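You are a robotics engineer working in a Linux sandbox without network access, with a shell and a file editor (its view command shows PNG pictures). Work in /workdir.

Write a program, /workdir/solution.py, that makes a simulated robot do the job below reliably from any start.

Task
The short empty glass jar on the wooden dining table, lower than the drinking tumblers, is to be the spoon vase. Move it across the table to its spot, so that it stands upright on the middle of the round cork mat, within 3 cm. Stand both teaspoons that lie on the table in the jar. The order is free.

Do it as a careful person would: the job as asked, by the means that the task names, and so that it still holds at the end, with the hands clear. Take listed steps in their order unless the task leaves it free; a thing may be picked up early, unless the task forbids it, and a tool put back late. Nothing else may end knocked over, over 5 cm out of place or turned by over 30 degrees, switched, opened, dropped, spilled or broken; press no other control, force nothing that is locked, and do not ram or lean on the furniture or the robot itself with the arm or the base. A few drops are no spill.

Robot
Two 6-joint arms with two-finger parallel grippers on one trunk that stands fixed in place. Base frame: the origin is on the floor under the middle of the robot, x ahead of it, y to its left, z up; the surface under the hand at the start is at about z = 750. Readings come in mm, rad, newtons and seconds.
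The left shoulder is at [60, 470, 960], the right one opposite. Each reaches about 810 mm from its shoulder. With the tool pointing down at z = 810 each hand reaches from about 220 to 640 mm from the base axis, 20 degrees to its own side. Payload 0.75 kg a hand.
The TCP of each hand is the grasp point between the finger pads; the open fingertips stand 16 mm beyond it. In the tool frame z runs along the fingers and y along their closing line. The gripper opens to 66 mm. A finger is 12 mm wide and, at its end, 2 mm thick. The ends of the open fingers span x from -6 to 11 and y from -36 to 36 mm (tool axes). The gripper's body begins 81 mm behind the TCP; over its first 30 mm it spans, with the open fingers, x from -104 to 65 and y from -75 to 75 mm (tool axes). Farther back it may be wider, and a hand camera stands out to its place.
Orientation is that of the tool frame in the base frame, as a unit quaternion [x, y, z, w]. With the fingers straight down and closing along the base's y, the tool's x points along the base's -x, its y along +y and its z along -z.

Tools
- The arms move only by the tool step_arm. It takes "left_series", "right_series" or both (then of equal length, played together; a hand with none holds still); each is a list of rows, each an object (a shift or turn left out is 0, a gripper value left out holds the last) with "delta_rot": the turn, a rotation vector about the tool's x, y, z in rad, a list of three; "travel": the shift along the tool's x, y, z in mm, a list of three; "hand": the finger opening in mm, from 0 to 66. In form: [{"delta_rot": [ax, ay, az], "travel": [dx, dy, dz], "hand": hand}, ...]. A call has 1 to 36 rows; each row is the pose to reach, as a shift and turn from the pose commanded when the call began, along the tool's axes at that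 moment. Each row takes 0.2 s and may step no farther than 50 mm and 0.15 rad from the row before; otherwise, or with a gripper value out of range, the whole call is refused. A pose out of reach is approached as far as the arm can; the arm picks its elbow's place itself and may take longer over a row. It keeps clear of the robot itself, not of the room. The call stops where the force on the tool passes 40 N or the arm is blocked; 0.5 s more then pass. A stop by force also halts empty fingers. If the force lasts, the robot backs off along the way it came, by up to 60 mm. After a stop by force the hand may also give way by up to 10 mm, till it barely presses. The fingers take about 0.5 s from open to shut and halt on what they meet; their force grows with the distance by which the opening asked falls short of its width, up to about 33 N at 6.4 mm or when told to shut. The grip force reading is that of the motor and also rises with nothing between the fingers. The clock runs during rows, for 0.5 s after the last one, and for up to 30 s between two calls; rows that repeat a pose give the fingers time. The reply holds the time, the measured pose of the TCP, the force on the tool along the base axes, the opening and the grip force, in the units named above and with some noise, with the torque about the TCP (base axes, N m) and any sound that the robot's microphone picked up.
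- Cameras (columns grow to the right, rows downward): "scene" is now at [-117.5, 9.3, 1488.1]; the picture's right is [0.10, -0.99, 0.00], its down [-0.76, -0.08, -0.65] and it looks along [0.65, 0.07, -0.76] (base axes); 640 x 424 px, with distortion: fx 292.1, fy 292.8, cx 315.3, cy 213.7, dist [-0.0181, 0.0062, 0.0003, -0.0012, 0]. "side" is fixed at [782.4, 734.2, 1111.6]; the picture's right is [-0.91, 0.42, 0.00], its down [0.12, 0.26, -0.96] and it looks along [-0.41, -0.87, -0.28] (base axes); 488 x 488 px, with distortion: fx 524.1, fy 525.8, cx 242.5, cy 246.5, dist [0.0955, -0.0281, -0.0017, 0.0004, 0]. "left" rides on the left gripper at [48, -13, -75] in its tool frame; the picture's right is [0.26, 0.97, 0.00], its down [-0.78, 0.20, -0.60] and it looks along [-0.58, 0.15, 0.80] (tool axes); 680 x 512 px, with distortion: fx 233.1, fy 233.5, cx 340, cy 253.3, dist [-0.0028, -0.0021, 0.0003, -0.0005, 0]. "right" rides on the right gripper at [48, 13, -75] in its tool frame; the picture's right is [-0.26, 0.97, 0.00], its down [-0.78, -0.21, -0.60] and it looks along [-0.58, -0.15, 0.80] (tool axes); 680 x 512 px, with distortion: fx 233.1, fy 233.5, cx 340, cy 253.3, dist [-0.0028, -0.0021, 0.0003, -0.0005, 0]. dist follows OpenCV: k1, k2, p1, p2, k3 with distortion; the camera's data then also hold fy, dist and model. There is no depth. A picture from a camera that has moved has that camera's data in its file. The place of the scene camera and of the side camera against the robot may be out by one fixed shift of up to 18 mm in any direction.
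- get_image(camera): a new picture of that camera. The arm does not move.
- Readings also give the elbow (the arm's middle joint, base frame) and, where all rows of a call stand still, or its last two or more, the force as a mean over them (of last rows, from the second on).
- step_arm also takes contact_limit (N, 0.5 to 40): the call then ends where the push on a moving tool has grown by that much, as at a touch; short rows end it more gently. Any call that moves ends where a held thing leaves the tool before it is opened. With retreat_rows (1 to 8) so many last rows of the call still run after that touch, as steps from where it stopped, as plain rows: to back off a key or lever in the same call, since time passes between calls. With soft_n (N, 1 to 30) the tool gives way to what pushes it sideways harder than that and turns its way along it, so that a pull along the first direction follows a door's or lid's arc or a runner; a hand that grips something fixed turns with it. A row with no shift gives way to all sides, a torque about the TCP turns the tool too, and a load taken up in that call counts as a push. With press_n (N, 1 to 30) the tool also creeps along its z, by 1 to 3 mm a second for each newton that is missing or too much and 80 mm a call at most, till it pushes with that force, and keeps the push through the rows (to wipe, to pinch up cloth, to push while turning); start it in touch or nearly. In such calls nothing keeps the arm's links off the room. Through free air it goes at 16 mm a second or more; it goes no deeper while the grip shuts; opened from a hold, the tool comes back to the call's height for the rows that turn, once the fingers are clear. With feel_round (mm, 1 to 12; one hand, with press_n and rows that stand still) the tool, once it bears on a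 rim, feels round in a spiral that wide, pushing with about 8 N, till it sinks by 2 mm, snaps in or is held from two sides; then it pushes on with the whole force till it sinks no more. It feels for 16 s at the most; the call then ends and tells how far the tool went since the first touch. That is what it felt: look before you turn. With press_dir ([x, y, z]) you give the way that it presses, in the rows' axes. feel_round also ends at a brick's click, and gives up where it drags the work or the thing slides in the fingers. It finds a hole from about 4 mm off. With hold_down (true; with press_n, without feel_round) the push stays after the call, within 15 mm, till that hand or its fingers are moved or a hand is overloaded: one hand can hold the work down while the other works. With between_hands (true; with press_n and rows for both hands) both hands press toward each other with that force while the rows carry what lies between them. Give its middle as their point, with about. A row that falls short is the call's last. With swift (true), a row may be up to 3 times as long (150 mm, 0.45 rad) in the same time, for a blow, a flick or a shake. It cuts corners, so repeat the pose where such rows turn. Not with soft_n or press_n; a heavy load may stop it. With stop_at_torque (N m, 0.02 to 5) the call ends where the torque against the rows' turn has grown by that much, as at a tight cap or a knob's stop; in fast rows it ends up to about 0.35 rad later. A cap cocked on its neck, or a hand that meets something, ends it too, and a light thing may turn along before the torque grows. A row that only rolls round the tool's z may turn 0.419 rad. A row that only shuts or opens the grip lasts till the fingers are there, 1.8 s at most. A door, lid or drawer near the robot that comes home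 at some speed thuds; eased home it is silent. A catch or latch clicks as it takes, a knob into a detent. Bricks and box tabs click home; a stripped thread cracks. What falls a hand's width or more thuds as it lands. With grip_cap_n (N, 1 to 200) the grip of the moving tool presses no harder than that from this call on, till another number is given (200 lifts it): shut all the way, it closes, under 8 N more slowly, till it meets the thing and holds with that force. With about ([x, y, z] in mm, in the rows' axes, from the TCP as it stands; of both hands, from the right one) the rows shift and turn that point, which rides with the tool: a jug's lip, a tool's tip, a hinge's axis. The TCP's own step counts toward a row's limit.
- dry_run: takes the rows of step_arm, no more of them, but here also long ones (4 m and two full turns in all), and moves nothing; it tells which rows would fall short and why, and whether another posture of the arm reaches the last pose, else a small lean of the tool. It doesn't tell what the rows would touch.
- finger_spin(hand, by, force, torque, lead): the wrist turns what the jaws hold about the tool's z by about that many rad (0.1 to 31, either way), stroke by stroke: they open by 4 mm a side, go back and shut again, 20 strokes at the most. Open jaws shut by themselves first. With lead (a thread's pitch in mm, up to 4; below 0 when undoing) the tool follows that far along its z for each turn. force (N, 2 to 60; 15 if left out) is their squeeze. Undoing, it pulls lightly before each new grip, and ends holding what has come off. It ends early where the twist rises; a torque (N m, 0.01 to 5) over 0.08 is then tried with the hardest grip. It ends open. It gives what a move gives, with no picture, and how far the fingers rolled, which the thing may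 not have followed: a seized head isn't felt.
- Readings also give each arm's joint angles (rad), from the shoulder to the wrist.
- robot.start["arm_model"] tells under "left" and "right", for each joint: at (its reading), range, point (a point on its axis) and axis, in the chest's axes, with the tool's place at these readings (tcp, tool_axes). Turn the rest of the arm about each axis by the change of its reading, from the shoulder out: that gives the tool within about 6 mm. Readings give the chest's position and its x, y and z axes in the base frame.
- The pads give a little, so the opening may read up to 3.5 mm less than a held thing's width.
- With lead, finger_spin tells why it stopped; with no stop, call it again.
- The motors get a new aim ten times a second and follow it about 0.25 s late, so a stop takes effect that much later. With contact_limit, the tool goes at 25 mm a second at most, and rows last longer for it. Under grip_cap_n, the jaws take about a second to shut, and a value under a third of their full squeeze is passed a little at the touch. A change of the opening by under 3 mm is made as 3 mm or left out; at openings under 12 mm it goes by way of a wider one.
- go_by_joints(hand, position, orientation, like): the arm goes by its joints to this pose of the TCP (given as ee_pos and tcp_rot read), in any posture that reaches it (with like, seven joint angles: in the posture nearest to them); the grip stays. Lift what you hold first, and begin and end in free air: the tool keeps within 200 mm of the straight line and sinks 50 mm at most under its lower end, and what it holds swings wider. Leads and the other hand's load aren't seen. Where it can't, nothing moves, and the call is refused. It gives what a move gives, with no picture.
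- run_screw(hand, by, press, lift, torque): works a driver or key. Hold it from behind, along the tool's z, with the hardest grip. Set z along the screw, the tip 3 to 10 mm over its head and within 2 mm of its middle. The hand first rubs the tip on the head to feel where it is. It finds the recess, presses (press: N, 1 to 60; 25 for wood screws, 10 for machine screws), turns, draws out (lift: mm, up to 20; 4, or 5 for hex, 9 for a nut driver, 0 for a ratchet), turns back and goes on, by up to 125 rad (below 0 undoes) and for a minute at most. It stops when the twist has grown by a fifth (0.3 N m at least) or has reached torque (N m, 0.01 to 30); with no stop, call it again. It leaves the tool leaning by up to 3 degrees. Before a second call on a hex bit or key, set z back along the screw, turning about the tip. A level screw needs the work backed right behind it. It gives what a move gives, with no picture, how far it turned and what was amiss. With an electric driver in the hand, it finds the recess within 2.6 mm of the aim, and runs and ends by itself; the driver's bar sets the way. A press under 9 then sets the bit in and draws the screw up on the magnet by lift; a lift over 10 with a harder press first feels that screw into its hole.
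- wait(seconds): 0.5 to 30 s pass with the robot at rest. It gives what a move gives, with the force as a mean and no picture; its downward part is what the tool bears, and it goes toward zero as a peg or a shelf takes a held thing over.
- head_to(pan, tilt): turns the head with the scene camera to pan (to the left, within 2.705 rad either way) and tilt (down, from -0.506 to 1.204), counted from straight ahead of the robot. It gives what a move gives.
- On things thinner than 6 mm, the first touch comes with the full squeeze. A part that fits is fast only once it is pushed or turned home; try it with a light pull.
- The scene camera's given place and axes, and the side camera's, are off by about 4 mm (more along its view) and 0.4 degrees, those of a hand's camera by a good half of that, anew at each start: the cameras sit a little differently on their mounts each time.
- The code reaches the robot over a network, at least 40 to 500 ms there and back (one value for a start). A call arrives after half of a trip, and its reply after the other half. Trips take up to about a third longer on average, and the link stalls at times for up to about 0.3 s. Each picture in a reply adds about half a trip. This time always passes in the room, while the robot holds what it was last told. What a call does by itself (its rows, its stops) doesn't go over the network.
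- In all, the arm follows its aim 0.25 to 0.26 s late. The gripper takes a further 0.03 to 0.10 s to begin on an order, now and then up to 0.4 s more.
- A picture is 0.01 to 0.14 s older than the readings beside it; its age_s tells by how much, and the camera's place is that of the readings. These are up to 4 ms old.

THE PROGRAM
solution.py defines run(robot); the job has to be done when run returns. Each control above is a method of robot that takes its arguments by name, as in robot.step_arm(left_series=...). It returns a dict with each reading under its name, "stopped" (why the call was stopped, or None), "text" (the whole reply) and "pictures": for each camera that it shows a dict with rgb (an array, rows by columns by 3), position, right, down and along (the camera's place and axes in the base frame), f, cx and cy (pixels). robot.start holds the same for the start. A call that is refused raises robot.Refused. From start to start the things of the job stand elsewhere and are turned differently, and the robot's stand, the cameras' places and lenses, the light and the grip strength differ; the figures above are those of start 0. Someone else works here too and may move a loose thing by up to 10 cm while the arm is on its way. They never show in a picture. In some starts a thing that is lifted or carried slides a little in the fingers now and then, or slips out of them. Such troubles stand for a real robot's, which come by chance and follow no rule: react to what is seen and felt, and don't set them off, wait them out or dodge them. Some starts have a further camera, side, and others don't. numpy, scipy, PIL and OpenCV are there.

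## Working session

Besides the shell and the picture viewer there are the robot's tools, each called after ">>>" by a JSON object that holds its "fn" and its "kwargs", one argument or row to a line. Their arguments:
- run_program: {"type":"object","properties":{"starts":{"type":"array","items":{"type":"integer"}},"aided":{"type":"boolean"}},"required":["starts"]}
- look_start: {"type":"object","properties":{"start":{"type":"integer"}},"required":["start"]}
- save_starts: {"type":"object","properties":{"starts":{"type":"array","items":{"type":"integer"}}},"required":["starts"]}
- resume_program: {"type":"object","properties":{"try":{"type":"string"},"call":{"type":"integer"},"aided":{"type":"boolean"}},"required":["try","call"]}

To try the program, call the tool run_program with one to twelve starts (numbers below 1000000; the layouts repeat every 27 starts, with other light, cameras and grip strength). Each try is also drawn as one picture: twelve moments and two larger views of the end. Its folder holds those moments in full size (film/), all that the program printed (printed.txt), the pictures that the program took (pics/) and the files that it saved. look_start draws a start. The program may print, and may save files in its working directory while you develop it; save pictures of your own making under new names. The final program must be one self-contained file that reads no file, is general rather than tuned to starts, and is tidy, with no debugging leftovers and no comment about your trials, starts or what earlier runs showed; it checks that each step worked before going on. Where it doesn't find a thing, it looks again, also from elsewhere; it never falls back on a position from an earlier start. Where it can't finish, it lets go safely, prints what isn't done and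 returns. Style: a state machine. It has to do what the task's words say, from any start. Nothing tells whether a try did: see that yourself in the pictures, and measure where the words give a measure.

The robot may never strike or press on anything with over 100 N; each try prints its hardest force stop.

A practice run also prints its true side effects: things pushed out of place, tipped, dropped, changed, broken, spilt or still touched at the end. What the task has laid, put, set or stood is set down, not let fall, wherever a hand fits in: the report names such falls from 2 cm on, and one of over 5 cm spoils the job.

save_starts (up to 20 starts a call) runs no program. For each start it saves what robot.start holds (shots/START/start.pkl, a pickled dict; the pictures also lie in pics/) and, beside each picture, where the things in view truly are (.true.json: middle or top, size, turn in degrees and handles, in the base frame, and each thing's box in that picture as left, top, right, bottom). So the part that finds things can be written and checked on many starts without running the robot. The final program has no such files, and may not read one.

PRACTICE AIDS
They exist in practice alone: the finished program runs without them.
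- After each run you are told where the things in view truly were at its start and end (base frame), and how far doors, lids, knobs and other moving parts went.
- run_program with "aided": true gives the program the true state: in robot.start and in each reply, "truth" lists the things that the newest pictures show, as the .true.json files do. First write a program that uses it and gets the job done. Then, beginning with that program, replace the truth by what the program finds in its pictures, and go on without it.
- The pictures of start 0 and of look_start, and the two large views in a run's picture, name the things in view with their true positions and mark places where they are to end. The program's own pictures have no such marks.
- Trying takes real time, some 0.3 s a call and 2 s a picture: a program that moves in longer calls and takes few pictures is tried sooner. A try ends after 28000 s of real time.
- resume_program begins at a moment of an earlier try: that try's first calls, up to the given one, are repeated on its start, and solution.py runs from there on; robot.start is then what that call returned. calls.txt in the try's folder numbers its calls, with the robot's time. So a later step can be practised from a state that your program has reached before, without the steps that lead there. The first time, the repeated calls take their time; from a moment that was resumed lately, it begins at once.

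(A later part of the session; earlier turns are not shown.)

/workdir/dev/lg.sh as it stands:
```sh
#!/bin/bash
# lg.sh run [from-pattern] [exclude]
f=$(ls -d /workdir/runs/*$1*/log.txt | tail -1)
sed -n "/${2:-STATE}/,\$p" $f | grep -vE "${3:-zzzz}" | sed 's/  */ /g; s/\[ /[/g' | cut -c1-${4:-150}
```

```bash
cd /workdir; for s in 45 49; do dev/lg.sh 014_start$s "STATE approach_jar" "move|swing|STATE|grip|shaker|tumbler|bystand|mat" 120 | head -12; echo; done; for s in 42 43 44 50; do dev/lg.sh 014_start$s "LAID" "move|swing|STATE|grip|shaker|tumbler|bystand|mat|place to look" 120 | head -24; echo; done
```

```text
 67.5 #21 plan the jar right cost 2.8 [79, 0, 75, 45] [-34 40 112 69 90 -156]
 79.6 #25 search right jar 0.38@483,-320 0.29@462,-410 0.28@418,-448
 79.6 #25 SETBACK the jar does not show where it was
 87.1 #27 search scene jar 0.69@475,-316 0.13@448,-344 0.13@448,-344
 87.1 #27 track scene jar True q0.85 v1.00 at [475.1 -316.9 794. ] err [-0.9 7.1 0. ] 
 87.1 #27 plan the jar right cost 2.8 [79, 0, 75, 45] [-34 40 112 69 90 -156]
 98.8 #31 search right jar 0.39@483,-320 0.30@457,-436 0.27@455,-181
 98.8 #31 SETBACK the jar does not show where it was
 108.7 #34 search scene jar 0.67@476,-317 0.13@448,-343 0.13@448,-343
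 108.7 #34 search scene jar 0.67@475,-317 0.48@704,-162 0.42@729,-166
 108.7 #34 plan a place to look from right cost 1.7 [58, 20] [44 21 68 5 73 -17]
 115.9 #36 search right jar 0.27@704,-163 0.26@436,168 0.26@441,216

 66.1 #21 plan the jar right cost 2.9 [79, 0, -67, -127] [69 55 76 -49 112 144]
 78.6 #25 search right jar 0.40@392,-337 0.32@408,-412 0.30@388,-480
 78.6 #25 SETBACK the jar does not show where it was
 88.8 #28 search scene jar 0.76@393,-342 0.15@373,-356 0.15@373,-356
 88.8 #28 track scene jar True q0.97 v1.00 at [393.6 -342.4 794. ] err [-2.4 -7.4 0. ] 
 88.8 #28 plan the jar right cost 2.9 [79, 0, -67, -127] [69 55 76 -49 113 144]
 100.8 #32 search right jar 0.42@393,-338 0.33@509,-471 0.29@390,-479
 100.8 #32 SETBACK the jar does not show where it was
 111.0 #35 search scene jar 0.75@395,-344 0.16@370,-355 0.16@370,-355
 111.0 #35 track scene jar True q0.94 v1.00 at [393.2 -342.2 794. ] err [-2.8 -7.2 0. ] 
 111.0 #35 plan the jar right cost 3.8 [52, 0, -67, -127] [62 28 92 -39 95 136]
 120.1 #38 search right jar 0.59@393,-338 0.21@520,-244 0.21@405,-375

 187.8 #75 LAID
 192.0 #77 search scene jar 0.26@572,-227 0.20@547,-243 0.16@574,-258
 192.0 #77 search scene fallen 0.46@569,-240 0.22@561,-248 0.22@561,-248
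 192.0 #77 track scene jar-fallen True q0.81 v1.00 at [568.5 -239. 784. ] err [-1.5 -6. -0. ] 
 192.0 #77 plan the jar right cost 3.9 [61, 0, -95, -35] [5 33 79 34 65 93]
 199.1 #80 search right jar 0.29@538,-357 0.26@572,-234 0.25@623,-273
 199.1 #80 search right fallen 0.49@569,-235 0.36@483,-357 0.30@577,-189
 199.1 #80 track right jar-fallen True q0.84 v1.00 at [569. -238.7 784.1] err [-1. -5.7 0.1] 
 199.1 #80 plan the jar right cost 3.4 [61, 0, -96, -36] [5 33 79 34 65 94]
 202.9 #83 search right jar 0.27@572,-232 0.15@600,-215 0.15@544,-271
 202.9 #83 search right fallen 0.53@568,-246 0.27@556,-210 0.22@582,-208
 202.9 #83 track right jar-fallen True q1.00 v0.62 MOVED at [569.7 -233.5 784.1] err [-0.3 -0.5 0.1] 
 204.9 #85 search right jar 0.22@566,-248 0.17@601,-218 0.15@545,-265
 204.9 #85 search right fallen 0.59@569,-240 0.36@571,-222 0.21@549,-262
 204.9 #85 track right jar-fallen True q1.00 v0.69 at [569.8 -232.7 784.1] err [-0.2 0.3 0.1] 
 206.2 #87 search right jar 0.22@542,-245 0.21@576,-254 0.17@539,-264
 206.2 #87 search right fallen 0.64@569,-240 0.24@601,-218 0.21@549,-262
 206.2 #87 track right jar-fallen True q0.96 v0.75 at [569.9 -232.6 784.1] err [-0.1 0.4 0.1] 
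 227.2 #103 touch True [-1.7 -0.1 5.3]
 237.4 #108 search scene jar 0.67@568,-238 0.16@547,-255 0.16@547,-255
 237.4 #108 search scene fallen 0.00@540,-270 0.00@540,-234 0.00@570,-258
 237.4 #108 search scene jar 0.67@568,-239 0.53@761,-173 0.39@748,-207
 237.4 #108 search scene fallen 0.27@392,-588 0.26@472,-612 0.25@412,-614
 248.6 #110 search right jar 0.24@436,210 0.21@524,118 0.21@453,117

 116.3 #51 LAID
 126.1 #54 search scene jar 0.27@423,-296 0.18@398,-308 0.18@398,-308
 126.1 #54 search scene fallen 0.70@424,-299 0.58@414,-287 0.27@398,-319
 126.1 #54 track scene jar-fallen True q0.91 v1.00 at [422.8 -297.2 784. ] err [-6.2 -0.2 1. ] 
 126.1 #54 plan the jar right cost 1.3 [61, 0, -229, 131] [53 18 106 -32 65 -65]
 136.3 #57 search right jar 0.30@420,-290 0.23@420,-175 0.23@360,-308
 136.3 #57 search right fallen 0.58@423,-293 0.35@453,-329 0.31@543,-219
 136.3 #57 track right jar-fallen True q0.81 v1.00 at [421.3 -295.5 784.1] err [-7.7 1.5 1.1] 
 136.3 #57 plan the jar right cost 0.9 [61, 0, -229, 131] [53 18 105 -32 66 -65]
 140.8 #60 search right jar 0.24@423,-298 0.18@438,-316 0.15@403,-311
 140.8 #60 search right fallen 0.60@426,-300 0.29@412,-284 0.21@408,-312
 140.8 #60 track right jar-fallen True q1.00 v0.69 MOVED at [425.1 -299.5 784.1] err [-3.9 -2.5 1.1] 
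 143.4 #62 search right jar 0.18@426,-311 0.18@414,-279 0.13@393,-319
 143.4 #62 search right fallen 0.43@438,-315 0.35@422,-295 0.23@404,-321
 143.4 #62 SETBACK the jar does not show where it was
 157.8 #68 search scene jar 0.26@421,-295 0.24@445,-323 0.15@400,-313
 157.8 #68 search scene fallen 0.72@423,-298 0.26@393,-314 0.26@393,-314
 157.8 #68 track scene jar-fallen True q0.91 v1.00 at [424.6 -298.7 784. ] err [-4.4 -1.7 1. ] 
 157.8 #68 plan the jar right cost 1.3 [61, 0, -229, 131] [52 18 105 -32 65 -65]
 168.0 #71 search right jar 0.29@421,-292 0.22@426,-171 0.22@360,-307
 168.0 #71 search right fallen 0.61@423,-295 0.31@543,-221 0.31@523,-219
 168.0 #71 track right jar-fallen True q0.78 v1.00 at [423.3 -297.5 784.1] err [-5.7 -0.5 1.1] 
 168.0 #71 plan the jar right cost 0.9 [61, 0, -229, 131] [53 18 105 -32 66 -65]
 172.5 #74 search right jar 0.24@424,-299 0.18@440,-318 0.15@399,-282

 114.9 #53 LAID
 119.0 #55 search scene jar 0.24@532,-336 0.24@572,-337 0.18@545,-364
 119.0 #55 search scene fallen 0.45@557,-352 0.27@537,-340 0.21@535,-362
 119.0 #55 search scene jar 0.45@652,-270 0.42@238,305 0.39@621,-258
 119.0 #55 search scene fallen 0.41@482,-358 0.40@554,-310 0.39@636,-384
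 131.5 #57 search right jar 0.23@443,25 0.21@538,167 0.19@556,208
 131.5 #57 search right fallen 0.36@528,150 0.36@258,92 0.34@258,68
 144.2 #60 search right jar 0.34@252,-173 0.33@644,-270 0.33@252,-208
 144.2 #60 search right fallen 0.52@650,-272 0.44@254,-170 0.43@254,-126
 154.2 #63 search left jar 0.32@252,118 0.30@252,166 0.30@254,80
 154.2 #63 search left fallen 0.38@254,156 0.38@256,104 0.37@256,82
 164.7 #66 search right jar 0.36@658,-267 0.29@842,-424 0.27@639,-306
 164.7 #66 search right fallen 0.48@554,-358 0.44@502,-168 0.40@830,-422
 175.7 #69 search left jar 0.30@471,215 0.27@478,257 0.25@477,184
 175.7 #69 search left fallen 0.38@476,194 0.35@466,232 0.35@462,80
 188.5 #72 search right jar 0.25@540,-147 0.23@490,-124 0.21@820,-35
 188.5 #72 search right fallen 0.39@844,-28 0.32@808,-108 0.31@836,-204
 196.8 #73 SETBACK no jar is to be seen
 196.8 #74 search scene jar 0.24@532,-336 0.24@572,-337 0.17@545,-364
 196.8 #74 search scene fallen 0.45@557,-354 0.21@535,-362 0.21@535,-362
 196.8 #74 track scene jar-fallen True q0.66 v1.00 at [553.9 -356.2 784. ] err [-3.1 -1.2 0. ] 
 196.8 #74 plan the jar right cost 21.3 [115, 0, -93, 174] [24 44 54 -22 94 119]
 205.4 #77 search right jar 0.25@558,-483 0.23@616,-347 0.22@562,-344
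 205.4 #77 search right fallen 0.38@686,-490 0.32@554,-436 0.31@616,-334

 364.7 #127 LAID
 368.3 #129 search scene jar 0.26@311,-408 0.22@313,-410 0.22@313,-410
 368.3 #129 search scene fallen 0.57@325,-395 0.28@301,-417 0.28@301,-417
 368.3 #129 track scene jar-fallen True q0.78 v1.00 at [325.7 -394.6 784. ] err [-2.3 -1.6 -0. ] 
 368.3 #129 plan the jar right cost 3.0 [61, 0, 6, -54] [12 28 88 5 91 7]
 374.7 #132 search right jar 0.32@429,-528 0.28@331,-339 0.24@456,-332
 374.7 #132 search right fallen 0.37@256,-505 0.36@430,-529 0.31@436,-481
 374.7 #132 SETBACK the jar does not show where it was
 374.7 #132 cpu 62.403072984000005
```

```bash
cd /workdir && wc -l src/*.py && cat src/a_geometry.py src/b_vision.py
```

```text
  229 src/a_geometry.py
  386 src/b_vision.py
   77 src/c_things.py
  209 src/d_arm.py
   99 src/e_plans.py
  599 src/f_job.py
 1599 total
"""Stand the jelly jar on the cork mat, then stand both teaspoons in the jar.

Things are found by matching their known outlines to edges in the pictures. The same
matches feed a Kalman filter that learns how far each hand and camera truly is from its
readings. A state machine moves the things and looks at the result of every step.

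Lengths are in mm and angles in rad. A pose is a 4 x 4 matrix in the base frame.
"""

import collections
import copy
import functools
import itertools

import cv2
import numpy as np
from scipy.spatial.transform import Rotation

TABLE_Z = 750.0
MAT_RADIUS, MAT_HEIGHT = 74.6, 12.0
JAR_PROFILE = ((30.0, 0.0), (33.3, 4.5), (33.3, 59.0), (28.0, 73.0), (28.0, 88.0))  # radius, z
JAR_RADIUS, JAR_HEIGHT, JAR_FLOOR, JAR_MOUTH = 34.0, 88.0, 5.0, 25.0
SPOON_HALF = 72.0  # a spoon's x runs from its handle's end at -72 to its bowl's tip at 72
WORK_AREA = ((230.0, 830.0), (-620.0, 460.0))
DEG = np.pi / 180
UP = np.array([0.0, 0.0, 1.0])


# ----------------------------------------------------------------------------- geometry

def about_x(angle):
    c, s = np.cos(angle), np.sin(angle)
    return np.array([[1, 0, 0], [0, c, -s], [0, s, c]])


def about_y(angle):
    c, s = np.cos(angle), np.sin(angle)
    return np.array([[c, 0, s], [0, 1, 0], [-s, 0, c]])


def about_z(angle):
    c, s = np.cos(angle), np.sin(angle)
    return np.array([[c, -s, 0], [s, c, 0], [0, 0, 1]])


def rotation(vector):
    return cv2.Rodrigues(np.array(vector, float))[0]


def rotation_vector(matrix):
    return Rotation.from_matrix(matrix).as_rotvec()


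def make_pose(position=(0, 0, 0), axes=None):
    pose = np.eye(4)
    pose[:3, 3] = position
    if axes is not None:
        pose[:3, :3] = axes
    return pose


def invert(pose):
    return make_pose(-pose[:3, 3] @ pose[:3, :3], pose[:3, :3].T)


def carry(pose, points):
    """Points given in the pose's own frame, in the frame that the pose is given in."""
    return np.asarray(points, float) @ pose[:3, :3].T + pose[:3, 3]


def shifted(pose, shift):
    return make_pose(pose[:3, 3] + shift, pose[:3, :3])


def nudged(pose, change):
    """The pose shifted by change[:3] and turned in its place by change[3:]."""
    return make_pose(pose[:3, 3] + change[:3], rotation(change[3:]) @ pose[:3, :3])


def difference(goal, pose):
    """The change that nudges pose onto goal."""
    return np.r_[goal[:3, 3] - pose[:3, 3], rotation_vector(goal[:3, :3] @ pose[:3, :3].T)]


def between(start, goal, mm, rad):
    """Poses from start (left out) to goal, in steps of at most this size."""
    change = difference(goal, start)
    count = 1 + int(max(np.linalg.norm(change[:3]) / mm, np.linalg.norm(change[3:]) / rad))
    return [nudged(start, change * k / count) for k in range(1, count + 1)]


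def heading(vector):
    return np.arctan2(vector[1], vector[0])


def level(angle):
    return np.array([np.cos(angle), np.sin(angle), 0.0])


def gap(a, b):
    """The distance between two places as seen from above."""
    return float(np.hypot(a[0] - b[0], a[1] - b[1]))


def tool_axes(azimuth, tilt):
    """The fingers point along the azimuth, tilt away from straight down, camera below."""
    return about_z(azimuth) @ about_y(np.pi - tilt)


def degrees(first, last, step):
    return np.arange(first, last + 1, step) * DEG


def spread(mm, deg):
    """Standard deviations of a shift and a turn, as six numbers."""
    return np.r_[np.broadcast_to(mm, 3), np.broadcast_to(deg, 3) * DEG]


# --------------------------------------------------------------------------- kinematics

UPPER_ARM, ELBOW_SET, FOREARM, HAND = np.hypot(300, 59.5), np.arctan2(59.5, 300), 300.0, 199.7
JOINT_LOW = np.array([-3.054, -1.815, 0.3, -3.054, -1.832, -3.054])
JOINT_HIGH = np.array([3.054, 1.221, 3.106, 3.054, 2.199, 3.054])


class Chain:
    """One arm's six joints: base yaw, shoulder, elbow, forearm roll, wrist pitch, roll."""

    def __init__(self, side):
        self.sign = 1 if side == "right" else -1
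        self.shoulder = np.array([60.0, -470.0 * self.sign, 960.0])

    def elbow(self, q):
        slope = q[1] + ELBOW_SET
        return self.shoulder + UPPER_ARM * (np.sin(slope) * level(self.sign * q[0])
                                            + np.cos(slope) * UP)

    def forward(self, q):
        forearm = about_z(self.sign * q[0]) @ about_y(q[1] + q[2])
        axes = forearm @ about_z(self.sign * q[3]) @ about_y(q[4]) @ about_z(self.sign * q[5])
        return make_pose(self.elbow(q) + FOREARM * forearm[:, 2] + HAND * axes[:, 2], axes)

    def inverse(self, pose):
        """The elbow-up postures that reach the pose, whatever the joints' ranges."""
        wrist = pose[:3, 3] - HAND * pose[:3, 2] - self.shoulder
        reach = np.linalg.norm(wrist)
        if not 50 < reach < UPPER_ARM + FOREARM - 0.1:
            return []
        at_shoulder = np.arccos((UPPER_ARM**2 + reach**2 - FOREARM**2) / (2 * UPPER_ARM * reach))
        at_wrist = np.arccos((FOREARM**2 + reach**2 - UPPER_ARM**2) / (2 * FOREARM * reach))
        slope = np.arccos(wrist[2] / reach)
        upper, lower = slope - at_shoulder - ELBOW_SET, slope + at_wrist
        m = (about_z(heading(wrist)) @ about_y(lower)).T @ pose[:3, :3]
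        return [np.array([self.sign * heading(wrist), upper, lower - upper,
                          self.sign * heading(flip * m[:2, 2]),
                          flip * np.arccos(np.clip(m[2, 2], -1, 1)),
                          self.sign * np.arctan2(flip * m[2, 1], -flip * m[2, 0])])
                for flip in (1, -1)]


# ------------------------------------------------------------------------------- belief

class Belief:
    """A joint Gaussian over named blocks of unknowns."""

    def __init__(self):
        self.slots = {}
        self.mean = np.zeros(0)
        self.cov = np.zeros((0, 0))

    def __getitem__(self, name):
        return self.mean[self.slots[name]]

    def reset(self, name, sigmas):
        if name not in self.slots:
            self.slots[name] = len(self.mean) + np.arange(len(sigmas))
            self.mean = np.pad(self.mean, (0, len(sigmas)))
            self.cov = np.pad(self.cov, (0, len(sigmas)))
        self.fade(name, 0.0, sigmas)

    def fade(self, name, kept, sigmas):
        """Keeps a share of what is known about a block; the rest is drawn anew."""
        slot = self.slots[name]
        self.mean[slot] *= kept
        self.cov[slot] *= kept
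        self.cov[:, slot] *= kept
        self.cov[slot, slot] += (1 - kept**2) * np.square(sigmas)

    def at(self, mean):
        other = copy.copy(self)
        other.mean = mean
        return other

    def released(self, name, value, sigmas):
        """A copy in which all that is known of a block is that it lies near value."""
        other = copy.deepcopy(self)
        other.reset(name, sigmas)
        other.mean[other.slots[name]] = value
        return other

    def adopt(self, other):
        self.mean, self.cov = other.mean, other.cov

    def updated(self, errors, names, sigmas, guess=None, robust=True):
        """Iterated Kalman update towards errors(belief) = 0, which depend on these blocks.

        Gives the new belief, how surprising the errors were, and the sigmas that were used.
        """
        x = self.mean if guess is None else guess
        used = sigmas
        for _ in range(3):
            error = errors(self.at(x))
            slope = np.zeros((len(error), len(x)))
            for i in np.concatenate([self.slots[name] for name in names]):
                step = np.zeros(len(x))
                step[i] = 1e-4
                slope[:, i] = (errors(self.at(x + step)) - error) / 1e-4
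            innovation = slope @ (x - self.mean) - error
            for _ in range(3 if robust else 1):
                weight = np.linalg.inv(slope @ self.cov @ slope.T + np.diag(used**2))
                gain = self.cov @ slope.T @ weight
                if robust:
                    left = innovation - slope @ gain @ innovation
                    used = sigmas * np.sqrt(1 + (2 * left / sigmas) ** 2)
            x = self.mean + gain @ innovation
        result = self.at(x)
        cov = self.cov - gain @ slope @ self.cov
        result.cov = (cov + cov.T) / 2
        return result, float(innovation @ weight @ innovation), used


# ------------------------------------------------------------------------------- shapes

def membership(labels):
    """A points x parts matrix that tells to which part of an outline each point belongs."""
    return (np.array(labels)[:, None] == np.unique(labels)).astype(float)


class Shape:
    """What a thing looks like.

    outline(eye) gives points on its outline and their tangents, in the shape's own frame,
    running counter-clockwise as seen from the eye (K x 3, so K outlines at once).
    contrast(step) tells how much a step in (light, steel, cork), inside less outside, is
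    its edge; from clear_edge on it stands out. It is searched for on a grid of places and
    yaws, and a find is refined by turns.
    """

    clear_edge, grid_step, yaws, turns = 0.1, 3.5, np.zeros(1), np.zeros(1)


class Mat(Shape):
    clear_edge, grid_step = 0.08, 6.0
    parts = membership(np.arange(40) // 8)

    def outline(self, eye):
        a = np.linspace(0, 2 * np.pi, 40, endpoint=False)
        points = np.c_[MAT_RADIUS * np.cos(a), MAT_RADIUS * np.sin(a), np.full(40, MAT_HEIGHT)]
        return points[None], np.c_[-np.sin(a), np.cos(a), 0 * a][None]

    def contrast(self, step):
        return np.maximum(step[..., 2] + 0.3 * step[..., 0], -0.5 * step[..., 1])


class Spoon(Shape):
    grid_step, yaws, turns = 3.0, degrees(0, 354, 6), np.r_[degrees(-4, 4, 2), degrees(176, 184, 2)]
    END_WIDTH, NECK_WIDTH, NECK_X, BOWL_WIDTH = 7.7, 3.6, 28.0, 14.7  # half widths
    HANDLE_Z = 3.0
    TAPER = 2 * (END_WIDTH - NECK_WIDTH) / (SPOON_HALF + NECK_X)

    def __init__(self, first=-SPOON_HALF, bowl_z=6.5):
        x = np.linspace(4 - SPOON_HALF, self.NECK_X - 4, 10)
        side = np.c_[x, -np.interp(x, (-SPOON_HALF, self.NECK_X), (self.END_WIDTH, self.NECK_WIDTH)),
                     np.full(10, self.HANDLE_Z)]
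        a = np.linspace(-2.5, 2.5, 13)
        length = (SPOON_HALF - self.NECK_X) / 2
        bowl = np.c_[SPOON_HALF + length * (np.cos(a) - 1), self.BOWL_WIDTH * np.sin(a),
                     np.full(13, bowl_z)]
        end = [(-SPOON_HALF, y, self.HANDLE_Z) for y in (-2.5, 0, 2.5)]
        points = np.vstack([side, side * (1, -1, 1), bowl, end])
        tangents = np.vstack([[(1, 0, 0)] * 10, [(-1, 0, 0)] * 10,
                              np.c_[-np.sin(a), self.BOWL_WIDTH / length * np.cos(a), 0 * a],
                              [(0, -1, 0)] * 3])
        wanted = points[:, 0] >= first
        self.points, self.tangents = points[wanted], tangents[wanted]
        self.parts = membership(np.repeat(range(6), (10, 10, 4, 5, 4, 3))[wanted])

    def outline(self, eye):
        return self.points[None], self.tangents * np.sign(eye[:, 2])[:, None, None]

    def contrast(self, step):
        return step[..., 1]


class Vessel(Shape):
    """An upright body of revolution, from its profile and the number of points per piece."""

    def __init__(self, profile, counts, clear_edge, darker=0.0, lighter=0.0, greyer=0.0):
        self.radius, self.z = np.array(profile, float).T
        self.counts, self.clear_edge = counts, clear_edge
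        self.darker, self.lighter, self.greyer = darker, lighter, greyer
        self.parts = membership(np.arange(2 * sum(counts)) * 6 // (2 * sum(counts)))

    def outline(self, eye):
        radius, z = self.radius, self.z
        flare = np.diff(radius) / np.diff(z)
        away = np.maximum(np.hypot(eye[:, :1], eye[:, 1:2]), 1.0)
        grazing = np.arccos(np.clip((radius[:-1] + flare * (eye[:, 2:] - z[:-1])) / away, -1, 1))
        facing = np.arctan2(eye[:, 1:2], eye[:, :1])
        lowest = np.pi * (eye[:, 2:] < 0)  # where the outline crosses the foot's rim
        reach = (np.arange(self.counts[0]) + 0.5) / self.counts[0] * np.abs(grazing[:, 1:2] - lowest)
        ring = (reach > np.abs(grazing[:, :1] - lowest)).astype(int)

        def place(r, height, angle):
            r, height, angle = np.broadcast_arrays(r, height, facing + angle)
            return np.stack([r * np.cos(angle), r * np.sin(angle), height], -1)

        def half(side, ahead):
            share = (np.arange(self.counts[0]) + 0.5 + ahead) / self.counts[0]
            angle = lowest + share * (grazing[:, 1:2] - lowest)
            pieces = [place(radius[ring], z[ring], side * angle)]
            for k, count in enumerate(self.counts[1:], 1):
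                share = (np.arange(count) + 0.5 + ahead) / count
                pieces.append(place(radius[k] + share * (radius[k + 1] - radius[k]),
                                    z[k] + share * (z[k + 1] - z[k]), side * grazing[:, k:k + 1]))
            return np.concatenate(pieces, 1)

        points = np.concatenate([half(1, 0), half(-1, 0)], 1)
        return points, 10 * (np.concatenate([half(1, 0.02), half(-1, -0.02)], 1) - points)

    def contrast(self, step):
        light, steel = step[..., 0], step[..., 1]
        return np.maximum(-self.darker * light, self.lighter * light + self.greyer * steel)


class FallenVessel(Vessel):
    """The same on its side, with its mouth towards x."""

    grid_step, yaws, turns = 6.0, degrees(0, 348, 12), np.r_[degrees(-8, 8, 2), degrees(172, 188, 2)]

    def foot(self):
        return make_pose((-self.z[-1] / 2, 0, self.radius.max()), about_y(np.pi / 2))

    def outline(self, eye):
        points, tangents = super().outline(carry(invert(self.foot), eye))
        return carry(self.foot, points), tangents @ self.foot[:3, :3].T


class Fingertips(Shape):
    clear_edge = 0.5

    def __init__(self, opening):
        y = opening / 2
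        corners = np.array([(14.4, y + 12, -10), (9.1, y + 1, 16), (9.1, y, 16), (-0.7, y, 16),
                            (-5.6, y, -10)])
        edges = ((0, 1, (0.3, 0.5, 0.7, 0.9)), (2, 3, (0.3, 0.5, 0.7)), (3, 4, (0.15, 0.3, 0.45)))
        points = np.array([corners[a] + k * (corners[b] - corners[a])
                           for a, b, shares in edges for k in shares])
        tangents = np.array([corners[b] - corners[a] for a, b, shares in edges for _ in shares])
        self.points = np.vstack([points, points * (1, -1, 1)])
        self.tangents = np.vstack([tangents, tangents * (-1, 1, -1)]) / 20
        self.parts = membership(np.arange(20) // 10)

    def outline(self, eye):
        return self.points[None], self.tangents[None]

    def contrast(self, step):
        return -step[..., 0]


MAT, SPOON = Mat(), Spoon()
HELD_SPOON = Spoon(first=-20.0, bowl_z=4.5)
JAR = Vessel(JAR_PROFILE, (5, 8, 2, 2), clear_edge=0.1, darker=1.0, lighter=0.3)
FALLEN_JAR = FallenVessel(JAR_PROFILE, (3, 7, 3, 3), clear_edge=0.1, darker=1.0, lighter=0.3)
TUMBLER = Vessel(((28, 0), (29, 4), (33.3, 115)), (1, 14), clear_edge=0.1, darker=0.8, lighter=1.0)
SHAKER = Vessel(((18, 0), (19, 4), (22, 35), (16, 66), (18, 77)), (3, 4, 4, 1), clear_edge=0.2,
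                darker=1.0, greyer=2.0)


# ------------------------------------------------------------------------------- vision

FINGER_SHADOW = np.array([(-1, 0, 16), (9, 0, 16), (17, 23, -29), (28, 22, -43), (28, 45, -52),
                          (10, 45, -70), (-24, 0, -72), (-24, 0, -56)], float)


class View:
    """One picture. For a hand camera, arm is the arm that carries it."""

    def __init__(self, picture, arms, camera, fingers_hide=True):
        self.name = camera
        self.arm = arms.get(camera)
        self.readings = {arm: arm.q.copy() for arm in arms.values()}
        u, _, v = np.linalg.svd(np.array([picture[k] for k in ("right", "down", "along")]).T)
        self.told = make_pose(picture["position"], u @ v)
        self.focal = np.array([picture["f"], picture.get("fy", picture["f"])])
        self.centre = np.array([picture["cx"], picture["cy"]])
        self.distortion = np.array(picture.get("dist", np.zeros(5)), float)
        self.rgb = np.asarray(picture["rgb"], np.float32)[..., :3]
        self.free = np.ones(self.rgb.shape[:2], np.float32)
        self.layers = {}
        if self.arm:
            self.mount = invert(self.arm.chain.forward(self.arm.q)) @ self.told
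            if fingers_hide:
                self.hide_fingers(self.arm.belief)
        else:
            black = (self.rgb.max(-1) < 90) & (np.ptp(self.rgb, axis=-1) < 22)
            black = cv2.morphologyEx(black.astype(np.uint8), cv2.MORPH_OPEN, np.ones((9, 9), np.uint8))
            self.free -= cv2.dilate(black, np.ones((7, 7), np.uint8))

    def hide_fingers(self, belief):
        to_camera = invert(nudged(self.mount, belief[self.name + " camera"]))
        for side in (1, -1):
            v = carry(to_camera, (FINGER_SHADOW + (0, self.arm.opening / 2, 0)) * (1, side, 1))
            corners = (v[:, :2] / v[:, 2:] * self.focal + self.centre).round().astype(np.int32)
            cv2.fillPoly(self.free, [corners], 0)
        self.free = cv2.erode(self.free, np.ones((11, 11), np.uint8))

    def pose(self, belief):
        if not self.arm:
            return nudged(self.told, belief[self.name + " camera"])
        tool = self.arm.tool(belief, self.readings[self.arm])
        return tool @ nudged(self.mount, belief[self.name + " camera"])

    def unknowns(self):
        return {self.name + " camera"} | (self.arm.unknowns() if self.arm else set())

    def pixels(self, points):
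        """Where points given in the camera's frame show."""
        depth = np.maximum(points[..., 2], 1.0)
        x, y = points[..., 0] / depth, points[..., 1] / depth
        k1, k2, p1, p2, k3 = self.distortion.tolist()
        r = np.minimum(x * x + y * y, 4.0)
        scale = 1 + r * (k1 + r * (k2 + r * k3))
        return np.stack([x * scale + 2 * p1 * x * y + p2 * (r + 2 * x * x),
                         y * scale + 2 * p2 * x * y + p1 * (r + 2 * y * y)], -1) * self.focal + self.centre

    def sample(self, pixels, blur):
        """(light, steel, cork, free) at these pixels (K x M x 2); free is 0 where nothing shows."""
        blur = round(blur, 1)
        if blur not in self.layers:
            rgb = cv2.GaussianBlur(self.rgb, (0, 0), blur)
            red, green, blue = np.moveaxis(rgb, -1, 0)
            self.layers[blur] = np.dstack([np.log(rgb.mean(-1) + 10), (blue - 0.65 * red) / 100,
                                           np.log((green + 15) / (red + 15)), self.free])
        return cv2.remap(self.layers[blur], pixels.astype(np.float32), None, cv2.INTER_LINEAR,
                         borderMode=cv2.BORDER_CONSTANT)

    def trace(self, shape, poses):
        """A shape's outline at poses in the camera's frame: points, pixels, outward normals."""
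        axes, places = poses[:, :3, :3].transpose(0, 2, 1), poses[:, None, :3, 3]
        points, tangents = shape.outline(-np.einsum("kij,kj->ki", axes, places[:, 0]))
        seen = points @ axes + places
        pixels = self.pixels(seen)
        along = self.pixels(seen + 0.2 * tangents @ axes) - pixels
        along /= np.linalg.norm(along, axis=-1, keepdims=True) + 1e-9
        return points, pixels, np.stack([-along[..., 1], along[..., 0]], -1)

    def scores(self, shape, poses, slack):
        """How well the shape shows at each pose in the camera's frame, give or take slack mm."""
        scale = self.focal[0] / max(np.median(np.linalg.norm(poses[:, :3, 3], axis=1)), 60.0)
        blur = max(0.5, 0.5 * slack * scale)
        scores = []
        for first in range(0, len(poses), 8000):
            _, pixels, normals = self.trace(shape, poses[first:first + 8000])
            across = normals * (0.4 + blur)
            along = across[..., ::-1] * (1, -1)
            inside, outside, beyond, ahead, behind = (
                self.sample(pixels + offset, blur)
                for offset in (-across, across, 3 * across, along, -along))
            free = np.minimum(inside[..., 3], beyond[..., 3]) > 0.99
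            edge = shape.contrast(inside - outside)
            clutter = sum(np.maximum(shape.contrast(step), shape.contrast(-step))
                          for step in (ahead - behind, outside - beyond))
            support = free * np.tanh(edge / (shape.clear_edge + clutter))
            parts = (support @ shape.parts + 0.4) / (free @ shape.parts + 1)
            whole = support.sum(1) / np.maximum(free.sum(1), 0.75 * free.shape[1])
            weakest = np.sort(parts, 1)[:, :2].mean(1)
            scores.append(np.sqrt(np.maximum(whole, 0) * np.maximum(weakest, 0)))
        return np.concatenate(scores)

    def change(self, earlier):
        """How much each pixel has changed since a view from the same place, from 0 to 1."""
        now, before = (np.log(cv2.GaussianBlur(view.rgb, (0, 0), 0.6) + 25) for view in (self, earlier))
        now -= np.median(now - before, axis=(0, 1))
        near = cv2.getStructuringElement(cv2.MORPH_CROSS, (3, 3))
        change = np.maximum(now - cv2.dilate(before, near), cv2.erode(before, near) - now).max(-1)
        return cv2.GaussianBlur(np.maximum(change, 0) / (np.abs(change) + 0.15), (0, 0), 0.6)

    def without(self, earlier):
        """A copy in which what an earlier view showed alike is hidden."""
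        changed = (cv2.blur(self.change(earlier), (9, 9)) > 0.15).astype(np.uint8)
        other = copy.copy(self)
        other.free, other.layers = self.free * cv2.dilate(changed, np.ones((19, 19), np.uint8)), {}
        return other

    def newcomer(self, earlier, shape, poses):
        """How well the shape, at each pose in the camera's frame, fits what an earlier view lacks."""
        layers = np.dstack([self.change(earlier), self.free])
        _, pixels, normals = self.trace(shape, poses)
        margin = max(2.0, 4.5 * self.focal[0] / np.median(poses[:, 2, 3]))
        inside, outside = (cv2.remap(layers, (pixels + k * normals).astype(np.float32), None, cv2.INTER_LINEAR)
                           for k in (-0.7, margin))
        return ((inside - outside)[..., 0] * np.minimum(inside, outside)[..., 1]).mean(1)

    def bars(self, lines):
        """How well a narrow bar shows along lines of points (K x M x 3) in the camera's frame.

        Gives the points' pixels, the support at each, and a bar's half width in pixels.
        """
        pixels = self.pixels(lines)
        along = pixels[:, -1:] - pixels[:, :1]
        half = Spoon.END_WIDTH * self.focal[0] / np.median(lines[..., 2]) + 1.5
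        across = half * along[..., ::-1] * (1, -1) / (np.linalg.norm(along, axis=-1, keepdims=True) + 1e-6)
        middle, left, right = (self.sample(pixels + k * across, half / 6) for k in (0, 1, -1))
        left_step, right_step = (middle - left)[..., :3], (middle - right)[..., :3]
        larger = np.maximum(np.linalg.norm(left_step, axis=-1), np.linalg.norm(right_step, axis=-1))
        ridge = np.maximum(np.sum(left_step * right_step, -1), 0) / (larger + 1e-6)
        return pixels, np.tanh((ridge / 0.2) ** 2) * (np.minimum(left, right)[..., 3] > 0.99), half

    def edges(self, shape, pose, reach):
        """The strongest edge within reach pixels of each point of the outline.

        Gives the points, their edges' pixels, the normals, and the edges' strength, which
        is below 0 where a point is hidden.
        """
        points, pixels, normals = (a[0] for a in self.trace(shape, pose[None]))
        offsets = np.arange(-reach - 1.5, reach + 1.6, 0.5)
        profile = self.sample(pixels[:, None] + normals[:, None] * offsets[:, None], 0.7)
        strength = shape.contrast(profile[:, :-4] - profile[:, 4:]) / shape.clear_edge
        offsets = offsets[2:-2]
        best = 1 + np.argmax((strength * np.exp(-0.5 * (offsets / reach) ** 2))[:, 1:-1], 1)
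        before, peak, after = (strength[np.arange(len(best)), best + k] for k in (-1, 0, 1))
        fine = np.clip(0.5 * (before - after) / np.minimum(before - 2 * peak + after, -1e-6), -1, 1)
        found = pixels + normals * (offsets[best] + 0.5 * fine)[:, None]
        free = profile[..., 3].min(1) > 0.99
        return points, found, normals, np.where(free, np.maximum(peak, 0), -1.0)


def poses_at(places, yaws):
    """Upright poses at all these places, each with all these yaws."""
    poses = np.array([make_pose(axes=about_z(yaw)) for yaw in yaws])[None].repeat(len(places), 0)
    poses[..., :3, 3] = np.asarray(places)[:, None]
    return poses.reshape(-1, 4, 4)


def bare_table(x, y):
    return np.full(np.shape(x), TABLE_Z)


def grid(area, step, floor):
    x, y = np.meshgrid(*(np.arange(low, high + 0.01, step) for low, high in area), indexing="ij")
    return np.stack([x, y, floor(x, y)], -1)


def around(place, radius):
    return tuple((centre - radius, centre + radius) for centre in place[:2])


def runs_on(view, pose):
    """Whether a piece of cutlery, at this pose in the camera's frame, is longer than a spoon."""
    probes = [[(x, y, Spoon.HANDLE_Z) for y in (-20, -3, 0, 3, 20)] for x in (-88, 88)]
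    _, steel, _, free = np.moveaxis(view.sample(view.pixels(carry(pose, probes)), 0.7), -1, 0)
    ridge = steel[:, 1:-1].max(1) - np.maximum(steel[:, 0], steel[:, -1])
    return bool(np.any(ridge * free.min(1) > 1.5 * SPOON.clear_edge))


def search(view, belief, shape, area, count, floor):
    """The likeliest places of a shape that rests in an area, as (score, pose), best first.

    floor gives the height of the surface at places.
    """
    to_camera = invert(view.pose(belief))
    step = shape.grid_step
    places = grid(area, step, floor)
    if shape is SPOON:
        flat = view.sample(view.pixels(carry(to_camera, places + Spoon.HANDLE_Z * UP)), 0.7)
        ridge = cv2.morphologyEx(flat[..., 1].copy(), cv2.MORPH_TOPHAT, np.ones((7, 7), np.uint8))
        ridge *= cv2.erode(flat[..., 3], np.ones((3, 3), np.uint8))
        places = places.reshape(-1, 3)[np.argsort(-ridge, axis=None)[:500 + ridge.size // 20]]
    poses = poses_at(places.reshape(-1, 3), shape.yaws)
    scores = view.scores(shape, to_camera @ poses, step)
    found = []
    for _ in range(count + 3):
        best = poses[np.argmax(scores)]
        scores[np.linalg.norm(poses[:, :3, 3] - best[:3, 3], axis=1) < 32] = -1
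        close = poses_at(grid(around(best[:, 3], 2 * step), step / 3, floor).reshape(-1, 3),
                         heading(best[:, 0]) + shape.turns)
        fine = view.scores(shape, to_camera @ close, step / 2)
        best = close[np.argmax(fine)]
        if not (shape is SPOON and runs_on(view, to_camera @ best)):
            found.append((float(fine.max()), best))
    return sorted(found, key=lambda entry: -entry[0])[:count]


def leaning_handles():
    """Points along the handle, top first, for each way that a spoon can lean in the jar."""
    tips = [(x, y, JAR_FLOOR) for x in range(-28, 1, 4) for y in range(-20, 21, 4) if np.hypot(x, y) < 29]
    lines = []
    for tip, rim in itertools.product(np.array(tips), (JAR_MOUTH - 6, JAR_MOUTH - 2)):
        along = (rim, 0, JAR_HEIGHT) - tip
        lines.append(tip + np.outer(np.linspace(138, 55, 14), along / np.linalg.norm(along)))
    return np.concatenate([lines @ about_z(angle).T for angle in np.arange(0, 360, 4) * DEG])


def clearest_bars(bars, least):
    """The indices of the lines that show in several views at once, one for each bar."""
    while True:
        scores = np.mean([support.mean(1) for _, support, _ in bars], 0)
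        best = np.argmax(scores)
        if scores[best] < least:
            return
        yield best
        for pixels, support, half in bars:
            support *= np.linalg.norm(pixels[:, :, None] - pixels[best], axis=-1).min(-1) > 1.3 * half
```

```bash
cd /workdir && cat src/c_things.py
```

```text
# ------------------------------------------------------------------------------- things

class Thing:
    """A thing whose pose is in the belief: in the base frame, or in the tool that holds it."""

    def __init__(self, name, shape):
        self.name, self.shape = name, shape
        self.shapes = (shape,)  # the ways it may look
        self.origin = self.holder = None

    def put(self, belief, pose, sigmas, holder=None):
        self.origin, self.holder = pose, holder
        belief.reset(self.name, sigmas)

    def own_pose(self, belief):
        return nudged(self.origin, belief[self.name])

    def pose(self, belief, readings=None):
        if not self.holder:
            return self.own_pose(belief)
        return self.holder.tool(belief, readings and readings[self.holder]) @ self.own_pose(belief)

    def unknowns(self):
        return {self.name} | (self.holder.unknowns() if self.holder else set())


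class Match:
    """A shape's outline drawn onto the edges of a view.

    relative(belief) is the shape's pose in the camera's frame; it shows near the given pose.
    """

    def __init__(self, view, shape, pose, relative, unknowns, prior, reaches=(6, 3, 2)):
        self.view, self.relative, self.unknowns = view, relative, sorted(unknowns)
        self.belief, self.quality, self.visible = prior, 0.0, 0.0
        for reach in reaches:
            points, pixels, normals, strength = view.edges(shape, pose, reach)
            clear = strength > 0.6
            if clear.sum() < 6:
                return
            self.points, self.pixels, self.normals = points[clear], pixels[clear], normals[clear]
            scale = view.focal[0] / np.linalg.norm(carry(pose, self.points), axis=1)
            noise = np.hypot(0.6, 0.5 * scale)
            self.belief, self.surprise, self.sigmas = prior.updated(
                self.errors, self.unknowns, noise, self.belief.mean)
            pose = relative(self.belief)
        self.visible = np.mean(strength >= 0)
        self.quality = np.sum(np.abs(self.errors(self.belief)) < 1.3 * noise) / np.sum(strength >= 0)

    def errors(self, belief):
        shown = self.view.pixels(carry(self.relative(belief), self.points))
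        return np.sum((shown - self.pixels) * self.normals, axis=1)

    def good(self):
        return self.visible > 0.3 and self.quality > 0.6


def track(belief, view, thing, shape, near, looseness, shown=None):
    """Measures a thing that shows near this pose of its own. True if it is clearly there.

    If the view agrees with where the thing was, it teaches the hand's and the camera's
    errors as well. Otherwise the thing has moved, and its old place is forgotten.
    """
    def relative(state):
        return invert(view.pose(state)) @ thing.pose(state, view.readings)

    loose = belief.released(thing.name, difference(near, thing.origin), looseness)
    first = relative(loose) if shown is None else invert(view.pose(belief)) @ shown
    match = Match(view, shape, first, relative, view.unknowns() | thing.unknowns(), loose)
    if match.good():
        unmoved, surprise, _ = belief.updated(match.errors, match.unknowns, match.sigmas,
                                              match.belief.mean, robust=False)
        belief.adopt(unmoved if surprise < match.surprise + 16 else match.belief)
        thing.shape = shape
    return match.good()
```

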